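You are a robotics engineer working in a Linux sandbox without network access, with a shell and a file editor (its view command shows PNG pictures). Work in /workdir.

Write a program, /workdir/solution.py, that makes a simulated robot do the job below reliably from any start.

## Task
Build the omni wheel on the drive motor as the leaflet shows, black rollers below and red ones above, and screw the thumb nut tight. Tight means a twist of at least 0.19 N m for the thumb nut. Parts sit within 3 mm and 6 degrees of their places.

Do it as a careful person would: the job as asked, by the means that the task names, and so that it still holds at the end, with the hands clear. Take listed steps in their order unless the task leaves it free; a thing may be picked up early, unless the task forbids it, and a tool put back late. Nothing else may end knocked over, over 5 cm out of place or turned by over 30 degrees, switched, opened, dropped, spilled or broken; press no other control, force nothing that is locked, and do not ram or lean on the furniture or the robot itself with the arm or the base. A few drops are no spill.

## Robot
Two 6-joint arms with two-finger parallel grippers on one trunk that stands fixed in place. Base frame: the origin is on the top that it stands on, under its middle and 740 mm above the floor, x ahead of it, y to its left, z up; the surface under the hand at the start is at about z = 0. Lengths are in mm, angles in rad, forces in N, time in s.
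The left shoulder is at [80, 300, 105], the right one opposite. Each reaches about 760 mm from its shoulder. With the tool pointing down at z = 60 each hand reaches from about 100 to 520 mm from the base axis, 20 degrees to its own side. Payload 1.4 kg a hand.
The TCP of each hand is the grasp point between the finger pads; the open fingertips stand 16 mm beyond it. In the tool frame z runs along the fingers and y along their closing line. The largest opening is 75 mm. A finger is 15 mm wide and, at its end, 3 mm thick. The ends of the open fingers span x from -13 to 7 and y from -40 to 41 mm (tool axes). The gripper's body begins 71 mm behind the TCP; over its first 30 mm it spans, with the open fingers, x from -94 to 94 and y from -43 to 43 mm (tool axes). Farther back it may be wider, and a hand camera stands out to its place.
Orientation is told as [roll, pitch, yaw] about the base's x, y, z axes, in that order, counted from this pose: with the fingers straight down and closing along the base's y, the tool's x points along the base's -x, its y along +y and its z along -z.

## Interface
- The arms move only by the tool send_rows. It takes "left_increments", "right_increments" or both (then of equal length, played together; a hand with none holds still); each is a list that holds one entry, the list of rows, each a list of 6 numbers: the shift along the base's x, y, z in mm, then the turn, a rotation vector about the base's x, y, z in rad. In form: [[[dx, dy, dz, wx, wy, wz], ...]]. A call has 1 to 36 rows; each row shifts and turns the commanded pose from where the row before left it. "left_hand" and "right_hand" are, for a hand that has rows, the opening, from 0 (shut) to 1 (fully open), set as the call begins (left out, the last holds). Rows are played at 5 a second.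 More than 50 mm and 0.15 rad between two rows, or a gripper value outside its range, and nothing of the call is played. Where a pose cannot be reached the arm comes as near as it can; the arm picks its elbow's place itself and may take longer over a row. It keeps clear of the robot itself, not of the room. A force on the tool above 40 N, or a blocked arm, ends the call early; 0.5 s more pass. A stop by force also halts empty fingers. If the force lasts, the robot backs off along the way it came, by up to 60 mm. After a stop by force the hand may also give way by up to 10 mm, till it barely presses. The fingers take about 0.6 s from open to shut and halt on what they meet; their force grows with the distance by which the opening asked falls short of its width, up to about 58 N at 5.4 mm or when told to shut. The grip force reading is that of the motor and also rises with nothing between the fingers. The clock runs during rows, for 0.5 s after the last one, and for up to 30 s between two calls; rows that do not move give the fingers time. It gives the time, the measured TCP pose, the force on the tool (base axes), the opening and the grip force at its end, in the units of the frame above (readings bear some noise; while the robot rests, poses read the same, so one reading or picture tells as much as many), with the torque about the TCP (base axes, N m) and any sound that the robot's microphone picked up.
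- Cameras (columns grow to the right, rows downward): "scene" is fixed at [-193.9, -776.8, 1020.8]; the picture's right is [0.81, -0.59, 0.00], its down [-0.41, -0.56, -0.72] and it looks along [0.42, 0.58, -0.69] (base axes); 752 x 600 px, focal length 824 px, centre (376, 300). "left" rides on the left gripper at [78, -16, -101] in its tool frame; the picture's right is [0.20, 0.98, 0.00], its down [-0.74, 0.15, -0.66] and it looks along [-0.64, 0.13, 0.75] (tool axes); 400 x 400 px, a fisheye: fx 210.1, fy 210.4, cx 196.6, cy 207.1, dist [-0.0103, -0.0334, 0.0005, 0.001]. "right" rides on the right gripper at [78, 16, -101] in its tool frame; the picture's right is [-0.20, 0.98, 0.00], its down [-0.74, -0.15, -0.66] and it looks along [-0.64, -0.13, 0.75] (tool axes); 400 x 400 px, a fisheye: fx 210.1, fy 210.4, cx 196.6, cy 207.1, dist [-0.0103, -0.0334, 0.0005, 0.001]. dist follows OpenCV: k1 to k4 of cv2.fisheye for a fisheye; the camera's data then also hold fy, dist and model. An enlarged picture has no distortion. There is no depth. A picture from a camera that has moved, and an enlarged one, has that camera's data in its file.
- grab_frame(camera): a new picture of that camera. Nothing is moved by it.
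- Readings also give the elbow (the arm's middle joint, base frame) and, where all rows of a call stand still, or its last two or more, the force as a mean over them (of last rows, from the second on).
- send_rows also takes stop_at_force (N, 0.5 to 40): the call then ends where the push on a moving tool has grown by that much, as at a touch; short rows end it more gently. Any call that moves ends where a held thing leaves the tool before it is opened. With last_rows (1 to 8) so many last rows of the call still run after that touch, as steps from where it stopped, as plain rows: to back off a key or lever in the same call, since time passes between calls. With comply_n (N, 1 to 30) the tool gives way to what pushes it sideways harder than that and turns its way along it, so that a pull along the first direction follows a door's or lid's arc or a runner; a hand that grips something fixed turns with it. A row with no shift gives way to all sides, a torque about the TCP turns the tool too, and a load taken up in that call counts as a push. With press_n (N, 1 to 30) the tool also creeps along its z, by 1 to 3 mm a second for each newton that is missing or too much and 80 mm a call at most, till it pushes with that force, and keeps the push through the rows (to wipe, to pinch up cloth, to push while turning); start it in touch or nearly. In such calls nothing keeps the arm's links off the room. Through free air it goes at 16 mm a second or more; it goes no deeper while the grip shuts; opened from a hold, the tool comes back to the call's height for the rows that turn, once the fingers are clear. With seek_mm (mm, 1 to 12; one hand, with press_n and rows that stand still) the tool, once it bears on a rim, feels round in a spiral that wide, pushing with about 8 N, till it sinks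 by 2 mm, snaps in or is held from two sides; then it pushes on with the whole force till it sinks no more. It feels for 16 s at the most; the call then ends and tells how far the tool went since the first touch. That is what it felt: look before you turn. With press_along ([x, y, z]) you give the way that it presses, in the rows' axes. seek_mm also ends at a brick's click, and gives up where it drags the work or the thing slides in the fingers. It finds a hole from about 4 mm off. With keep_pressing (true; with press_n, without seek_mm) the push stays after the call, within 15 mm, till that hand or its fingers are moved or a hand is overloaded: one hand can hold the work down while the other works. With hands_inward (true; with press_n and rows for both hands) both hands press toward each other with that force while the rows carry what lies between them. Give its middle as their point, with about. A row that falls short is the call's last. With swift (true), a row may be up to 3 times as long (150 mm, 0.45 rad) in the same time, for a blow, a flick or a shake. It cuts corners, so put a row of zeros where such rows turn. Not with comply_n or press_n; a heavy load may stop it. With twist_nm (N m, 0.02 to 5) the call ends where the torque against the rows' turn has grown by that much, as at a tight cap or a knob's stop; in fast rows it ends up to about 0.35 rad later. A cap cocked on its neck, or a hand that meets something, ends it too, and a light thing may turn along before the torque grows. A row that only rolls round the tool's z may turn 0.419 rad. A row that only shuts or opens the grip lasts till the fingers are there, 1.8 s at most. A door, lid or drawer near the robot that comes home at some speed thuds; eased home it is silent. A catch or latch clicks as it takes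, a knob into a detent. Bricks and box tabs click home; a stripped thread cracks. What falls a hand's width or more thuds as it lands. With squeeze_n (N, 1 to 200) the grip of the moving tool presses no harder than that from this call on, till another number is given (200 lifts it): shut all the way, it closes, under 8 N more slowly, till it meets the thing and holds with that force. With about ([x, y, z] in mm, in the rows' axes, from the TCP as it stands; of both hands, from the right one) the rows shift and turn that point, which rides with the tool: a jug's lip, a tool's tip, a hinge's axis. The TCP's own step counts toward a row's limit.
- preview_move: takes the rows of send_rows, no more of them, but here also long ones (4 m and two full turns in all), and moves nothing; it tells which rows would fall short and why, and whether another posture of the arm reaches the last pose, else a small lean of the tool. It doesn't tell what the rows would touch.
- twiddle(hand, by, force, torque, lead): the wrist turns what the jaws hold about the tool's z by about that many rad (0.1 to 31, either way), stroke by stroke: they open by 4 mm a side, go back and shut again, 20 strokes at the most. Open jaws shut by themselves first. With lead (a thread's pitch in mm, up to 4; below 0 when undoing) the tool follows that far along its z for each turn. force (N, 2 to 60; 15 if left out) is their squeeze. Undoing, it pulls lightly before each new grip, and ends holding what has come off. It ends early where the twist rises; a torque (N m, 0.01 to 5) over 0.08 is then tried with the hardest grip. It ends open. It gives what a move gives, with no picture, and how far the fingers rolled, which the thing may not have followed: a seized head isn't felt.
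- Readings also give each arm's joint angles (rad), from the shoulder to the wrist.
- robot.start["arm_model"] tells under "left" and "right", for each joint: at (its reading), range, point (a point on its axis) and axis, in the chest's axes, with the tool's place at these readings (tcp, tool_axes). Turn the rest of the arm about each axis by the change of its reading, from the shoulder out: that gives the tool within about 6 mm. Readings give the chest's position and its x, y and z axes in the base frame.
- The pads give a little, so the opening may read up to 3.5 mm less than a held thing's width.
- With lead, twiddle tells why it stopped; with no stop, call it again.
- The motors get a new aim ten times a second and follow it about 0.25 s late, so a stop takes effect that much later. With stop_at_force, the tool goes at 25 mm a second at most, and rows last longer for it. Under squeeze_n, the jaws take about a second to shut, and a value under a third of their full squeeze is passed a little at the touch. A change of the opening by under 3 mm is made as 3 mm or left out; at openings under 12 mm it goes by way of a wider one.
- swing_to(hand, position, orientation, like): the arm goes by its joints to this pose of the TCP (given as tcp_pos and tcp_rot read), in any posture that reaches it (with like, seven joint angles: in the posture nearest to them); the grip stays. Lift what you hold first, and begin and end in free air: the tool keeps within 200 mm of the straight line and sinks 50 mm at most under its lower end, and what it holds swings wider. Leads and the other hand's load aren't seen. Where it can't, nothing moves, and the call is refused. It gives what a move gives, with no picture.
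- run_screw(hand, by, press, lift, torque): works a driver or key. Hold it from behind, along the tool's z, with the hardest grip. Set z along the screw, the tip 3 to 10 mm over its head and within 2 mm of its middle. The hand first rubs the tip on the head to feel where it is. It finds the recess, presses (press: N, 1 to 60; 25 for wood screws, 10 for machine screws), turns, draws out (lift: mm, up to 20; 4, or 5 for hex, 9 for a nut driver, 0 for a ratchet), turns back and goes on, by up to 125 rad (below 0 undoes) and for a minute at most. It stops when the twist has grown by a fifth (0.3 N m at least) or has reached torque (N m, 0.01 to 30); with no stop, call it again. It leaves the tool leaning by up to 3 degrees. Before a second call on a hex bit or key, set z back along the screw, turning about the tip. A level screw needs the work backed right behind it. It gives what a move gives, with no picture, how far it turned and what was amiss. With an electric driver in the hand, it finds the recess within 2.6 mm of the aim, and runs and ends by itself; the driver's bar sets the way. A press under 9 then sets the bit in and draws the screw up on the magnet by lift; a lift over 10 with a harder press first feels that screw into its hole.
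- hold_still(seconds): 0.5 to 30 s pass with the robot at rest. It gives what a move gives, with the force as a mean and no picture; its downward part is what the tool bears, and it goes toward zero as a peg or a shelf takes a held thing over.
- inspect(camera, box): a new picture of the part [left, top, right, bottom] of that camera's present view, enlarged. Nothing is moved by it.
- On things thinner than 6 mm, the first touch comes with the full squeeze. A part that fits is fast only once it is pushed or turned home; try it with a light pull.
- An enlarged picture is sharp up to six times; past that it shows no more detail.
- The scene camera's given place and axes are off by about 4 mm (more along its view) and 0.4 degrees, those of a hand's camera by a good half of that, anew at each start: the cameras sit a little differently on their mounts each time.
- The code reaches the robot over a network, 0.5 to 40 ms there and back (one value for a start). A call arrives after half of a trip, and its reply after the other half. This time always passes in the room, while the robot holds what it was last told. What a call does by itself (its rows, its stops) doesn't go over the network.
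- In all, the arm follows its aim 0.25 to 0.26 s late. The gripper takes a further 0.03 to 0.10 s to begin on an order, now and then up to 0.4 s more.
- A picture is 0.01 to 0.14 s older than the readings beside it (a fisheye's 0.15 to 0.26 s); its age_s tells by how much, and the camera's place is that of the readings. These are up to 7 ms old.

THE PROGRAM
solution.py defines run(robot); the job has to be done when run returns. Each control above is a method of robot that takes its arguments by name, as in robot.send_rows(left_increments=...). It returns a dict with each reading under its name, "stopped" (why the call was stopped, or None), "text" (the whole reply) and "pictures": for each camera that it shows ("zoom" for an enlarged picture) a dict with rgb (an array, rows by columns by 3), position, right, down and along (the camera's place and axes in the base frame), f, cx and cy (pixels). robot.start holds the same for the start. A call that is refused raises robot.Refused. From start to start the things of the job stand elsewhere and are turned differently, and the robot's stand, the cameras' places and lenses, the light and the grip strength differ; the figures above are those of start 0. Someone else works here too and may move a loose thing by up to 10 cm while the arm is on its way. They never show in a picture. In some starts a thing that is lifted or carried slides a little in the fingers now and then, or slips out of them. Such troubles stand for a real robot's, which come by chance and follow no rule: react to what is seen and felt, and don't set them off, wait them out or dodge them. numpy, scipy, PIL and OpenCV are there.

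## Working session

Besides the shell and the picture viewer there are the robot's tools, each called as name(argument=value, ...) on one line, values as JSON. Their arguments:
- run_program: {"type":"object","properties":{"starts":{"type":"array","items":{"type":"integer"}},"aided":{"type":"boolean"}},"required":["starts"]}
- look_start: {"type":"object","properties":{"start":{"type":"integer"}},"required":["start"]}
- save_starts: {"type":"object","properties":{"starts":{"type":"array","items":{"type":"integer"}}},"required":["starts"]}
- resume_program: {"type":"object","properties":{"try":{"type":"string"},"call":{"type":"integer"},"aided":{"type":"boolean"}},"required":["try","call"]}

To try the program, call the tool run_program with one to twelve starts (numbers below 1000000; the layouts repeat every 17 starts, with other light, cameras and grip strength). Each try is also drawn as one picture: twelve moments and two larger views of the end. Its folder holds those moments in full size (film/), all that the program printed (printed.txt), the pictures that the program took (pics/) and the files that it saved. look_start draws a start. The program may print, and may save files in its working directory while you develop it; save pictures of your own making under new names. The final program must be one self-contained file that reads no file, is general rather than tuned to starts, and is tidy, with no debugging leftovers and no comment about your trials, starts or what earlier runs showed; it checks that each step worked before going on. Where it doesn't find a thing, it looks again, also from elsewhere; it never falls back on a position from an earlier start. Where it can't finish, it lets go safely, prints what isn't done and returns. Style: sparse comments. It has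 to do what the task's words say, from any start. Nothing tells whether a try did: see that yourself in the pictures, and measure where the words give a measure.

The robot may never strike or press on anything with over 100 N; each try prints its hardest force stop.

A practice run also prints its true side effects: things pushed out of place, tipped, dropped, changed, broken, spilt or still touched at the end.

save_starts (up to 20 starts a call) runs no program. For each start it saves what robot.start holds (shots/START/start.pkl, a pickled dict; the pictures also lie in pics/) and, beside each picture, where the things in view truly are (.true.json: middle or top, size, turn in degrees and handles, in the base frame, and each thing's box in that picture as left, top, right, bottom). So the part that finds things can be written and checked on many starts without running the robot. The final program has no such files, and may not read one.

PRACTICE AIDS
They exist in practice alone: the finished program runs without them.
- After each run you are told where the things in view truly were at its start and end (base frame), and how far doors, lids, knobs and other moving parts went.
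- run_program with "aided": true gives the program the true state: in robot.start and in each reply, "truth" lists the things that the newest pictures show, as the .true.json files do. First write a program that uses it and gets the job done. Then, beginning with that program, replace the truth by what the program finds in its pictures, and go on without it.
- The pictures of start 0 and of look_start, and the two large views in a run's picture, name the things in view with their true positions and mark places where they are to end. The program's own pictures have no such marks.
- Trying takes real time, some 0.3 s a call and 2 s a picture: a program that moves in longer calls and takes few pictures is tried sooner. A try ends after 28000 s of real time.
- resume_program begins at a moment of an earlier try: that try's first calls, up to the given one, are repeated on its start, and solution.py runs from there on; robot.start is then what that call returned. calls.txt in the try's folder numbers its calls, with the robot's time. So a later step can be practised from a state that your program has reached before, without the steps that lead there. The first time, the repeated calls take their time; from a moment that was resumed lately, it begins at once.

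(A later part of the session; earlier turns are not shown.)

```bash
cd /workdir/dev; ls; wc -l src/*.py
```

```text
build.py
c1.py
d1.py
exp
f1.py
geo.py
kin.py
l1.py
l2.py
lib.py
m1.py
m2.py
m3.py
m4.py
m5.py
mont.py
old_kin.py
p1.py
p2.py
p3.py
s1.py
s2.py
show.py
src
src_ctx3
sub.py
t1.py
t2.py
t3.py
t4.py
t5.py
t6.py
t7.py
   84 src/a_base.py
  200 src/b_shapes.py
  303 src/c_fit.py
   62 src/d_kin.py
  208 src/e_robot.py
  150 src/f_plan.py
  152 src/g_survey.py
  384 src/h_work.py
   44 src/z_main.py
 1587 total
```

```bash
cd /workdir/dev; cat src/a_base.py src/b_shapes.py src/c_fit.py
```

```text
"""Builds the omni wheel on the drive motor: white plate, black rollers, blue plate, red rollers, yellow plate, nut."""
import collections
import functools
import itertools

import cv2
import numpy as np
from scipy import ndimage
from scipy.spatial import ConvexHull, cKDTree
from scipy.spatial.transform import Rotation

DEG = np.pi / 180
UP = np.array([0.0, 0.0, 1.0])
DOWN = np.diag([-1.0, 1.0, -1.0])


# ---------------------------------------------------------------- poses

def unit(v):
    v = np.asarray(v, float)
    return v / np.maximum(np.linalg.norm(v, axis=-1, keepdims=True), 1e-12)


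def rot(v):
    return cv2.Rodrigues(np.array(v, float))[0]


def rotvec(R):
    return Rotation.from_matrix(R).as_rotvec()


def pose(p=(0, 0, 0), R=None):
    T = np.eye(4)
    T[:3, 3] = p
    if R is not None:
        T[:3, :3] = R
    return T


def upright(p, yaw=0.0):
    return pose(p, rot([0, 0, yaw]))


def inv(T):
    return pose(-T[:3, :3].T @ T[:3, 3], T[:3, :3].T)


def apply(T, P):
    return np.asarray(P, float) @ T[:3, :3].T + T[:3, 3]


def shifted(T, d):
    return pose(T[:3, 3] + d, T[:3, :3])


def nudged(T, x):
    return pose(T[:3, 3] + x[:3], rot(x[3:]) @ T[:3, :3])


def offset(A, B):
    """The shift and the turn that lead from pose B to pose A."""
    return np.r_[A[:3, 3] - B[:3, 3], rotvec(A[:3, :3] @ B[:3, :3].T)]


def yaw_of(T):
    return np.arctan2(T[1, 0] - T[0, 1], T[0, 0] + T[1, 1])


def tilt_of(T):
    return np.arccos(np.clip(T[2, 2], -1, 1))


def wrap(a, period=2 * np.pi):
    return (a + period / 2) % period - period / 2


def turn_between(a, b):
    axis = np.cross(a, b)
    return rot(unit(axis) * np.arctan2(np.linalg.norm(axis), np.dot(a, b)))


def norm(v):
    return np.linalg.norm(v, axis=-1)


# ---------------------------------------------------------------- shapes

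class Solid:
    """A convex piece, with its outward planes and its edges cut into short lengths."""

    def __init__(self, points, colour=None, drawn=True):
        points = np.asarray(points, float)
        hull = ConvexHull(points)
        self.colour, self.points = colour, points[hull.vertices]
        self.planes = np.unique(hull.equations.round(5), axis=0)
        self.middle = (points.min(0) + points.max(0)) / 2
        self.radius = norm(points - self.middle).max()
        self.triangles = points[hull.simplices]
        self.edges = []
        if not drawn:
            return
        normals = hull.equations[:, :3]
        for i, (corners, others) in enumerate(zip(hull.simplices, hull.neighbors)):
            for k, j in enumerate(others):
                if j > i and normals[i] @ normals[j] < 0.99999:
                    a, b = points[np.delete(corners, k)]
                    n = int(np.ceil(norm(b - a) / 2.0))
                    self.edges += [[a + (b - a) * (m + 0.5) / n, (b - a) / n, normals[i], normals[j]]
                                   for m in range(n)]

    def outside(self, P):
        """How far points lie outside (a lower bound), negative within."""
        return (P @ self.planes[:, :3].T + self.planes[:, 3]).max(-1)

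    def blocks(self, eye, P):
        ray = P - eye
        t = np.clip((ray @ (self.middle - eye)) / (ray * ray).sum(1), 0, 1)
        near = np.flatnonzero(norm(eye + t[:, None] * ray - self.middle) < self.radius)
        hit = np.zeros(len(P), bool)
        slope = ray[near] @ self.planes[:, :3].T
        slope[np.abs(slope) < 1e-9] = 1e-9
        t = -(self.planes[:, :3] @ eye + self.planes[:, 3]) / slope
        enter = np.where(slope < 0, t, 0).max(1, initial=0)
        hit[near] = enter < np.where(slope > 0, t, 1).min(1, initial=1)
        return hit


class Shape:
    """A union of convex pieces; only the edges that lie on its surface are kept."""

    def __init__(self, solids):
        self.solids = solids
        edges = np.array([e for s in solids for e in s.edges]).reshape(-1, 4, 3)
        colour = np.array([s.colour for s in solids for _ in s.edges], object)
        p, n1, n2 = edges[:, 0], edges[:, 2], edges[:, 3]
        split = unit(n1 - n2)
        a, b = (self.outside(p + 0.25 * unit(n + k * split)) < 0 for n, k in ((n1, 3), (n2, -3)))
        a, b = a | (self.outside(p + 0.2 * (n1 - 0.5 * n2)) < 0), b | (self.outside(p + 0.2 * (n2 - 0.5 * n1)) < 0)
        sharp = (n1 * n2).sum(1) < 0.85
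        keep = (self.outside(p + 0.1 * unit(n1 + n2)) > 0) & ~(sharp & (a | b))
        self.p, self.t, self.n1, self.n2 = edges[keep].transpose(1, 0, 2)
        self.sharp, self.colour = sharp[keep], colour[keep]
        self.points = np.concatenate([s.points for s in solids])

    def outside(self, P):
        return np.min([s.outside(P) for s in self.solids], 0)

    def blocks(self, eye, P):
        return np.any([s.blocks(eye, P) for s in self.solids], 0)

    @functools.lru_cache(None)
    def skin(self, step):
        """Points about a step apart on the surface."""
        found = []
        for corners in np.concatenate([s.triangles for s in self.solids]):
            n = int(norm(corners - np.roll(corners, 1, 0)).max() / step * 1.3) + 1
            i, j = np.triu_indices(n + 1)
            found.append(np.c_[i, j - i, n - j] @ corners / n)
        P = np.concatenate(found)
        return P[np.unique((P / step).round().astype(int), axis=0, return_index=True)[1]]


def ring(r, z, n=40):
    a = np.arange(n) * 2 * np.pi / n
    return np.c_[r * np.cos(a), r * np.sin(a), np.full(n, z)]


def lathe(profile, n=40):
    return np.concatenate([ring(r, z, n) for r, z in profile])


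def prism(outline, z0, z1, yaw=0.0):
    return apply(upright([0, 0, 0], yaw), [[x, y, z] for x, y in outline for z in (z0, z1)])


def box(x0, x1, y0, y1, z0, z1):
    return np.array(list(itertools.product((x0, x1), (y0, y1), (z0, z1))), float)


def rounded_box(hx, hy, z0, z1, r):
    a = np.linspace(0, np.pi / 2, 5)
    cap = np.array([[np.cos(u) * np.cos(v), np.sin(u) * np.cos(v), np.sin(v)] for u in a for v in a])
    corner = r * np.unique(cap.round(9), axis=0) + [hx - r, hy - r, (z1 - z0) / 2 - r]
    return np.concatenate([corner * s for s in box(-1, 1, -1, 1, -1, 1)]) + [0, 0, (z0 + z1) / 2]


HOLE, HUB, SEAT_RADIUS = 8.3, 17.0, 46.0
QUARTERS = np.arange(4) * np.pi / 2


def hub(z0, z1, colour):
    a = np.linspace(-np.pi / 4, np.pi / 4, 11)
    outline = [(HOLE, -HOLE), (HOLE, HOLE)] + list(zip(HUB * np.cos(a), HUB * np.sin(a)))
    return [Solid(prism(outline, z0, z1, q), colour) for q in QUARTERS]


def star(z0, z1, yaw, colour, notched):
    """Four arms with wedge-shaped heads; at yaw 0 they lie on the diagonals."""
    rim = [(52.4, 21), (52.4, 26.5), (48.5, 33.9), (41, 41), (21, 21)]
    spoke = [(13, -6.5), (13, 6.5), (38, 6.5), (38, -6.5)]
    pieces = []
    for q in QUARTERS + yaw:
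        pieces.append(prism(spoke, z0, z1, q + np.pi / 4))
        for flip in (1, -1):
            half = [prism(rim, z0, z1 - 6 if notched else z1)]
            if notched:
                half += [prism([(51.6, 27.7), (48.5, 33.9), (41, 41), (27.7, 27.7)], z1 - 6, z1),
                         np.r_[prism([(21, 21), (41.3, 21), (41.3, 27.7), (27.7, 27.7)], z1 - 6, z1),
                               box(42, 43, 21, 27.7, z1 - 6, z1 - 1.8)],
                         np.r_[box(50.6, 52.4, 21, 26.5, z1 - 6, z1), box(49, 50, 21, 26.5, z1 - 6, z1 - 1.8)]]
            pieces += [apply(upright([0, 0, 0], q), h if flip > 0 else h[:, [1, 0, 2]]) for h in half]
    return [Solid(p, colour) for p in pieces]


def roller(colour):
    x = np.linspace(-20, 20, 11)
    barrel = lathe(zip(np.sqrt(60 ** 2 - x ** 2) - SEAT_RADIUS, x), 32)
    pin = lathe([(2.1, -26.5), (2.5, -26.1), (2.5, 26.1), (2.1, 26.5)], 16)
    return Shape([Solid(barrel[:, [2, 0, 1]], colour), Solid(pin[:, [2, 0, 1]], "steel")])


COLLAR_TOP, SQUARE_TOP, SHAFT_TOP = 80.0, 126.5, 143.0


def motor():
    square = np.r_[box(-8, 8, -8, 8, 79, 123.8), box(-5.9, 5.9, -5.9, 5.9, SQUARE_TOP, SQUARE_TOP)]
    return Shape([Solid(rounded_box(64.8, 59.8, 0, 12.4, 2), "grey"),
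                  Solid(rounded_box(29, 29, 9, 56, 2.8), "black"),
                  Solid(rounded_box(30.2, 30.2, 49.3, 66, 5), "steel"),
                  Solid(lathe([(16.8, 63), (16.8, 79.3)]), "steel"),
                  Solid(square, "steel"),
                  Solid(lathe([(4.7, SQUARE_TOP), (4.7, 140), (4, SHAFT_TOP)], 24), "steel")])


def nut():
    a = np.linspace(0, np.pi / 4, 6)
    wedge = [(r * np.cos(u), r * np.sin(u)) for r, angles in ((17.8, a), (5.6, a[[0, -1]])) for u in angles]
    return Shape([Solid(prism(wedge, 4, 16, k * np.pi / 4), "brass") for k in range(8)])


def rack():
    posts = [box(x + e - 2.5, x + e + 2.5, y - 7, y + 7, 4, 26) for x, y in RACK_SEATS for e in (-24, 24)]
    return Shape([Solid(box(-85, 85, -98, 98, 0, 4), "grey")] + [Solid(p, "grey", False) for p in posts])


def finger():
    """The finger on the +y side with the hand shut, in the tool's frame."""
    cuts = [np.r_[box(x0, x1, y0, y0 + 0.8, z, z), box(x0 + 0.9, x1 - 1.1, y1, y1, z, z)] for z, x0, x1, y0, y1 in (
        (16, -5.4, 5, 0, 2.9), (14.8, -6.4, 6, 0, 3.2), (0.6, -19.2, 6.7, 0, 5.1), (-20, -36, 8.1, 1.1, 8.9),
        (-32, -50, 9.5, 1.3, 14), (-48, -88, 11, 1.5, 21), (-58, -94, 12, 1.5, 22))]
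    return Shape([Solid(np.r_[a, b], "black", a[0, 2] > 0) for a, b in zip(cuts, cuts[1:])])


def palm():
    return Shape([Solid(p, None, False) for p in (box(-94, 6, -43, 43, -90, -68), box(-94, -30, -25, 25, -68, -58),
                                                  lathe([(32, -90), (32, -200)], 12) - [44, 0, 0])])


def fittings():
    """The hand camera on its bracket, and the box opposite."""
    bracket = np.r_[box(70, 85, -24, 24, -125, -110), box(-20, -5, -8, 8, -175, -160)]
    return Shape([Solid(p, None, False) for p in (box(61, 95, -33, 33, -125, -85), bracket,
                                                  box(-112, -70, -20, 20, -135, -90))])


RACK_SEATS = list(itertools.product((-45, 45), (-75, -25, 25, 75)))
MAST = np.array([[0.0, 0, 60], [-165, 0, 540]])
FINGER, PALM, FITTINGS = finger(), palm(), fittings()
LINK = Shape([Solid(lathe([(50, 0), (50, 264)], 12), None, False)])
SHEET = Shape([Solid([(x, y + e, z) for x in (-210, 210) for y, z in ((-71, -134), (71, 134)) for e in (0, 2)], "grey")])
SHAPES = {
    "white": Shape(hub(0, 12, "white") + star(0, 12, 0, "white", True)),
    "blue": Shape(hub(0, 28, "blue") + star(0, 7, 0, "blue", False) + star(16, 28, np.pi / 4, "blue", True)),
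    "yellow": Shape(hub(0, 7, "yellow") + star(0, 7, np.pi / 4, "yellow", False)),
    "black": roller("black"),
    "red": roller("red"),
    "nut": nut(),
    "motor": motor(),
    "rack": rack(),
    "leaflet": Shape([Solid([(x, y, z) for x in (-210, 210) for y, z in ((-97, 0), (45, 268), (97, 0))], None, False)]),
    "mast": Shape([Solid(lathe([(52, 0), (52, 65)], 12), None, False),
                   Solid(np.concatenate([ring(24, 0, 8) + end for end in MAST]), None, False)]),
}


# ---------------------------------------------------------------- pictures and model fitting

def ramp(x, a, b):
    return np.clip((x - a) / (b - a), 0, 1)


def tint_of(rgb):
    """The camera's colour cast and brightness, from the green table top."""
    level = np.log(rgb[::3, ::3].reshape(-1, 3) + 8.0)
    red, green, blue = level.T
    table = (2 * green - red - blue > 0.2) & (green > np.maximum(red, blue) + 0.04) & (green > 3.9)
    return np.median(level[table], 0) + [0.16, 0, 0.13] if table.sum() > 50 else np.full(3, 5.0)


def likeness(rgb, tint, name):
    """How well pixels suit a colour, from 0 to 1."""
    level = np.log(rgb + 8.0) - tint
    u, w, bright = level[..., 0] - level[..., 1], level[..., 2] - level[..., 1], level.max(-1)
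    if name == "blue":
        return ramp(w - u, 0.25, 0.5) * ramp(w, 0.1, 0.25)
    if name in ("yellow", "brass"):
        return ramp(w, -0.42, -0.62) * ramp(u, 0.65, 0.45) * ramp(u, -0.05, 0.08)
    if name == "red":
        return ramp(u, 0.4, 0.7) * ramp(w, -0.5, -0.3)
    if name == "green":
        return ramp(u + w, -0.12, -0.22) * ramp(np.abs(u - w), 0.3, 0.18)
    if name == "black":
        return ramp(bright, -0.45, -0.75) * ramp(np.hypot(u, w), 0.3, 0.18)
    if name == "steel":
        return ramp(np.hypot(u, w), 0.4, 0.25)
    neutral = ramp(np.hypot(u, w), 0.18, 0.1)
    return neutral * ramp(bright, -0.25, 0.15) if name == "white" else neutral


class View:
    """A picture with its camera; T takes the camera's axes (right, down, along) into the base frame."""

    def __init__(self, data, tint=None, fixed=False):
        self.rgb, self.fixed = np.ascontiguousarray(data["rgb"]), fixed
        self.tint = tint_of(self.rgb) if tint is None else tint
        axes = np.array([data["right"], data["down"], data["along"]], float).T
        self.T = pose(data["position"], rot(rotvec(axes)))
        self.f = np.array([data["f"], data.get("fy", data["f"])], float)
        self.c = np.array([data["cx"], data["cy"]], float) - 0.5
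        self.k = np.array(data["dist"], float) if data.get("model") == "fisheye" else None
        self.size = np.array(self.rgb.shape[1::-1])
        self.smooth = cv2.GaussianBlur(self.rgb.astype(np.float32), (0, 0), 0.7)

    @property
    def eye(self):
        return self.T[:3, 3]

    def project(self, P):
        d = (np.asarray(P, float) - self.eye) @ self.T[:3, :3]
        if self.k is None:
            return d[..., :2] / np.maximum(d[..., 2:], 1e-3) * self.f + self.c
        r = np.maximum(norm(d[..., :2]), 1e-9)
        a = np.minimum(np.arctan2(r, d[..., 2]), 1.4)
        a = a * np.polyval(np.r_[self.k[::-1], 1], a * a)
        return d[..., :2] * (a / r)[..., None] * self.f + self.c

    def inside(self, uv, margin=2):
        ok = ((uv >= margin) & (uv <= self.size - 1 - margin)).all(-1)
        return ok if self.k is None else ok & (norm(uv - self.c) < 1.02 * self.f[0] - margin)

    def sample(self, uv):
        flat = np.clip(uv, -9, 9999).reshape(-1, uv.shape[-2], 2).astype(np.float32)
        out = cv2.remap(self.smooth, flat, None, cv2.INTER_LINEAR, borderMode=cv2.BORDER_REPLICATE)
        return out.reshape(uv.shape[:-1] + (3,))

    def shows(self, P, colour):
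        """How well the picture suits a colour at these points; 0 outside it."""
        uv = self.project(P)
        return likeness(self.sample(uv), self.tint, colour) * self.inside(uv)


def visible_edges(view, items, blockers=(), limit=500):
    """Points on the visible edges of the (shape, pose) items: place, direction, outward side, outline, colour."""
    found = []
    for shape, T in items:
        eye = apply(inv(T), view.eye)
        to_eye = unit(eye - shape.p)
        f1, f2 = (to_eye * shape.n1).sum(1), (to_eye * shape.n2).sum(1)
        outline = f1 * f2 < 0
        k = outline | (shape.sharp & (f1 > 0.08) & (f2 > 0.08))
        R = T[:3, :3]
        found.append((apply(T, shape.p[k]), shape.t[k] @ R.T, unit(shape.n1[k] + shape.n2[k]) @ R.T,
                      outline[k], shape.colour[k]))
    p, t, out, outline, colour = (np.concatenate(x) for x in zip(*found))
    uv = view.project(p)
    length = np.minimum(norm(view.project(p + t) - uv), 50) * view.inside(uv, 3)
    step = max(length.sum() / (2 * limit), 2.0)
    k = np.flatnonzero(np.diff(np.floor(np.cumsum(length) / step), prepend=0) > 0)
    for shape, T in list(items) + list(blockers):
        if len(k):
            k = k[~shape.blocks(apply(inv(T), view.eye), apply(inv(T), p[k] + 0.15 * out[k]))]
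    return p[k], unit(t[k]), out[k], outline[k], colour[k]


class Probe:
    """Search lines across the model's edges in one view, with the picture's edge strength along them."""

    def __init__(self, view, items, blockers, reach, limit):
        self.view = view
        self.p, t, out, self.outline, self.colour = visible_edges(view, items, blockers, limit)
        if len(self.p) < 4:
            self.p = self.p[:0]
            return
        self.uv = view.project(self.p)
        along = unit(view.project(self.p + 0.1 * t) - self.uv)
        n = np.c_[-along[:, 1], along[:, 0]]
        self.n = n * np.where(((view.project(self.p + 0.1 * out) - self.uv) * n).sum(1) < 0, -1, 1)[:, None]
        steps = np.arange(-reach - 3, reach + 4)
        line = self.uv[:, None] + steps[None, :, None] * self.n[:, None]
        rgb = sum(view.sample(line + s * along[:, None]) for s in (-1.3, 0, 1.3)) / 3
        level = np.log(rgb + 14)
        change = level[:, 2:] - level[:, :-2]
        grey = change.mean(2, keepdims=True)
        slope = np.sqrt(grey[..., 0] ** 2 + 2 * ((change - grey) ** 2).sum(2))
        left, mid, right = slope[:, 1:-3], slope[:, 2:-2], slope[:, 3:-1]
        peak = (mid > left) & (mid >= right) & view.inside(line[:, 3:-3])
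        self.at = steps[3:-3] + np.clip(0.5 * (left - right) / np.minimum(left - 2 * mid + right, -1e-9), -0.5, 0.5)
        height = mid - 0.5 * np.minimum(slope[:, :-4], slope[:, 4:])
        self.strength = peak * np.clip((height - 0.025) / 0.09, 0, 1)
        for name in set(self.colour):
            k = self.colour == name
            like = likeness(rgb[k], view.tint, name)
            inner = np.maximum(like[:, :-6], like[:, 1:-5])
            outer = np.minimum(like[:, 5:-1], like[:, 6:])
            if name == "white":
                inner = np.maximum(inner, 0.6 * likeness(rgb[k], view.tint, "grey")[:, 1:-5])
            self.strength[k] *= inner * np.where(self.outline[k, None], 1 - 0.5 * outer, 0.2 + 0.5 * outer)

    def match(self, points, sigma):
        """For each line: how far along it the likely edge lies from the point, and how sure that is."""
        gap = self.at - ((self.view.project(points) - self.uv) * self.n).sum(1)[:, None]
        w = self.strength * np.exp(-0.5 * (gap / sigma) ** 2)
        total = w.sum(1)
        return (w * gap).sum(1) / (total + 1e-9), total / (total + 0.25)


class Fit:
    def __init__(self, T, score, count):
        self.T, self.score, self.count = T, score, count
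        self.merit = score * min(count / 40, 1)


def fit(views, parts, T, prior=None, blockers=(), reaches=(16, 8, 4), limit=400):
    """Moves the rigid set of (shape, pose) parts from pose T till its edges lie on those of the pictures.

    prior is (pose, 6 x 6 information matrix) for shift and turn in the frame of the fit.
    """
    home, stiffness = prior or (T, np.diag([1 / 30.0 ** 2] * 3 + [1 / 0.3 ** 2] * 3))
    score, count = 0.0, 0
    for reach in reaches:
        probes = [Probe(v, [(s, T @ L) for s, L in parts], blockers, reach, limit) for v in views]
        probes = [(p, apply(inv(T), p.p)) for p in probes if len(p.p)]
        if not probes:
            return Fit(T, 0.0, 0)
        for sigma in np.maximum(reach * np.array([0.55, 0.45, 0.35, 0.27, 0.2, 0.2]), 0.8):
            H, g = stiffness.copy(), stiffness @ offset(home, T)
            for probe, local in probes:
                P = apply(T, local)
                gap, w = probe.match(P, sigma)
                uv = probe.view.project(P)
                J = np.stack([((probe.view.project(P + 0.05 * e) - uv) * probe.n).sum(1) / 0.05 for e in np.eye(3)], 1)
                J = np.c_[J, np.cross(P - T[:3, 3], J)]
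                w = w / (10 * sigma ** 2)
                H += J.T @ (J * w[:, None])
                g += J.T @ (w * gap)
            T = nudged(T, np.linalg.solve(H, g))
        sure = np.concatenate([probe.match(apply(T, local), 1.0)[1] for probe, local in probes])
        score, count = sure.mean() / 0.8, len(sure)
    return Fit(T, score, count)


# ---------------------------------------------------------------- searching a picture

CELL = 2.5
SEARCH = {  # colour, height of the outline over the table, over the part's origin, yaws to try
    "white": ("white", 15, 10, np.arange(0, 90, 7.5)),
    "blue": ("blue", 26, 22, np.arange(0, 90, 7.5)),
    "yellow": ("yellow", 19, 6, np.arange(0, 90, 7.5)),
    "black": ("black", 21, 0, np.arange(0, 180, 15)),
    "red": ("red", 21, 0, np.arange(0, 180, 15)),
    "nut": ("brass", 11, 11, [0]),
    "motor": ("grey", 6, 6, np.arange(0, 180, 7.5)),
    "rack": ("grey", 4, 4, np.arange(0, 180, 7.5)),
}


@functools.lru_cache(None)
def stencils(name):
    """The thing's outline from above at each yaw: positive within, negative in a band around it."""
    shape, made = SHAPES[name], []
    n = int(norm(shape.points[:, :2]).max() / CELL) + 7
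    for yaw in SEARCH[name][3]:
        mask = np.zeros((2 * n + 1, 2 * n + 1), np.uint8)
        for solid in shape.solids:
            if solid.colour != "steel":
                xy = apply(upright([0, 0, 0], yaw * DEG), solid.points)[:, 1::-1] / CELL + n
                cv2.fillConvexPoly(mask, cv2.convexHull((16 * xy).round().astype(np.int32)), 1, shift=4)
        within, around = ndimage.distance_transform_edt(mask), ndimage.distance_transform_edt(1 - mask)
        within, around = (within > 1) & (within < 9), (around > 1) & (around < 6)
        made.append((within / within.sum() - around / around.sum()).astype(np.float32))
    return made


def hunt(view, name, middle=(300, 0), reach=650, count=4):
    """Rough poses at which the picture, laid out on the table, looks like the thing; the best first."""
    colour, z, lift, yaws = SEARCH[name]
    steps = np.arange(-reach - 90, reach + 90, CELL)
    P = np.stack(np.meshgrid(middle[0] + steps, middle[1] + steps, [z], indexing="ij"), -1)[:, :, 0]
    like = view.shows(P, colour)
    if colour == "grey":
        like = np.maximum(like, 0.6 * view.inside(view.project(P))) * (1 - view.shows(P, "green"))
    scores = np.array([cv2.filter2D(like.astype(np.float32), -1, k) for k in stencils(name)])
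    best = scores.max(0) * (norm(P[..., :2] - middle[:2]) < reach)
    peaks = np.argwhere((best == ndimage.maximum_filter(best, 13)) & (best > 0.2))
    peaks = sorted(map(tuple, peaks), key=lambda ij: -best[ij])[:count]
    return [upright(P[i, j] - lift * UP, yaws[scores[:, i, j].argmax()] * DEG) for i, j in peaks]


def spread(mm, degrees):
    """An information matrix for a pose that is known to about so much."""
    return np.diag(1 / np.r_[np.broadcast_to(mm, 3), np.broadcast_to(degrees, 3) * DEG] ** 2)


def scattered(T, rings, step=11.0):
    return [shifted(T, d) for k in range(rings + 1) for d in ring(k * step, 0, max(6 * k, 1))]


def lookalikes(name, T, riders=()):
    angles = {"blue": (0, 22.5, 45, 67.5), "motor": (0, 90, 180, 270) if riders else (0, 90),
              "rack": (0, 90), "red": (0, 40, -40), "black": (0, 40, -40)}
    return [T @ upright([0, 0, 0], a * DEG) for a in angles.get(name, [0])]


def lock_on(view, name, starts, blockers=(), riders=()):
    """Fits a thing from each of some rough poses, and gives the best fit."""
    pivot = pose(90 * UP * (name == "motor"))
    parts = [(s, inv(pivot) @ L) for s, L in [(SHAPES[name], np.eye(4)), *riders]]
    here = (starts[0] @ pivot)[:3, 3]
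    wide = np.clip(9 * norm(view.project(here + view.T[:3, 0]) - view.project(here)), 4, 24)
    reaches = np.geomspace(wide, 3, 3).round().astype(int)
    known = spread([15, 15, 6 if view.fixed else 12], [1, 1, 20] if view.fixed and name not in PLATES else [8, 8, 20])
    best = max((fit([view], parts, T @ pivot, (T @ pivot, known), blockers, reaches, 150) for T in starts),
               key=lambda f: f.merit)
    best = fit([view], parts, best.T, (shifted(best.T, (here[2] - best.T[2, 3]) * UP), known), blockers, reaches[1:])
    best.T = best.T @ inv(pivot)
    return best


def grounded(view, p, z):
    """The point at the same bearing and distance from the camera, but at a known height."""
    d, drop = p - view.eye, z - view.eye[2]
    return view.eye + unit(d * [1, 1, 0]) * np.sqrt(max(d @ d - drop ** 2, 1)) + drop * UP


DRAWINGS = {  # the leaflet's main blots by colour: right and up from the middle of the sheet, radius
    (0.7, 0.7, 0.7): [(-52, 22, 28), (48, 20, 26), (152, 20, 26), (-152, -108, 28), (-50, -110, 28)],
    (0.35, 0.35, 0.35): [(-150, 22, 34), (48, 62, 24), (55, -105, 36)],
    (0.2, 0.3, 0.55): [(152, 63, 26), (182, 105, 12)],
    (0.7, 0.45, 0.5): [(-153, -68, 24), (-115, -26, 12)],
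    (0.7, 0.4, 0.2): [(-50, -70, 18), (-53, -26, 13), (52, -55, 31), (152, -90, 47)],
}


def leaflet_match(view, places, step):
    """How well the picture agrees with the leaflet standing at each of the places (x, y, z, yaw)."""
    u, v = (a.ravel() for a in np.meshgrid(np.arange(-200, 201, step), np.arange(135, -170, -step)))
    ink = np.where(v[:, None] < -152, [0.55, 0.7, 0.58], 1.0)
    for colour, blots in DRAWINGS.items():
        for a, b, r in blots:
            ink[np.hypot(u - a, v - b) < r] = colour
    y, z, c, s = -97 + 0.47 * (v + 152), 0.88 * (v + 152), np.cos(places[:, 3:]), np.sin(places[:, 3:])
    uv = view.project(places[:, None, :3] + np.stack(np.broadcast_arrays(c * u - s * y, s * u + c * y, z), -1))
    w = view.inside(uv)[..., None] + 1e-6
    seen, ink = (x - (w * x).sum(1, keepdims=True) / w.sum(1, keepdims=True)
                 for x in (np.log(view.sample(uv) + 14), np.log(ink)[None]))
    seen, ink = (w * (x - 0.6 * x.mean(2, keepdims=True)) for x in (seen, ink))
    size = (seen ** 2).sum((1, 2)) * (ink ** 2).sum((1, 2)) + 1e-3
    return (seen * ink).sum((1, 2)) * np.sqrt(w.mean((1, 2)) / size)


def find_leaflet(view):
    """Finds the leaflet, which faces the middle of the table, by its drawings and then by its edges."""
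    places = np.array([(x, y, z, np.arctan2(y, x - 250) - np.pi / 2 + a * DEG)
                       for x in range(150, 851, 25) for y in range(-550, 551, 25) if 200 < np.hypot(x - 250, y) < 620
                       for z in ([0] if view.fixed else range(-44, 45, 22)) for a in range(-56, 57, 7)])
    rng = np.random.default_rng(0)
    for step, keep, sway in ((50, 1500, 0), (25, 30, 0), (12, 8, 12), (12, 4, 8), (12, 1, 4)):
        more = np.repeat(places, 40 if sway else 0, 0)
        places = np.r_[places, rng.normal(more, sway * np.array([1, 1, 0.1 if view.fixed else 1, 0.005]))]
        scores = np.concatenate([leaflet_match(view, places[k:k + 3000], step) for k in range(0, len(places), 3000)])
        places = places[np.argsort(-scores)[:keep]]
    middle = pose([0, -25, 134])
    T = upright(places[0, :3], places[0, 3]) @ middle
    known = spread([30, 30, 4], [0.5, 0.5, 8]) if view.fixed else spread(40, 8)
    found = fit([view], [(SHEET, np.eye(4))], T, (T, known), (), (12, 8, 5, 3))
    T = upright(grounded(view, found.T[:3, 3], middle[2, 3]), yaw_of(found.T)) @ inv(middle)
    return Fit(T, min(found.score, 1.6 * scores.max()), found.count)
```

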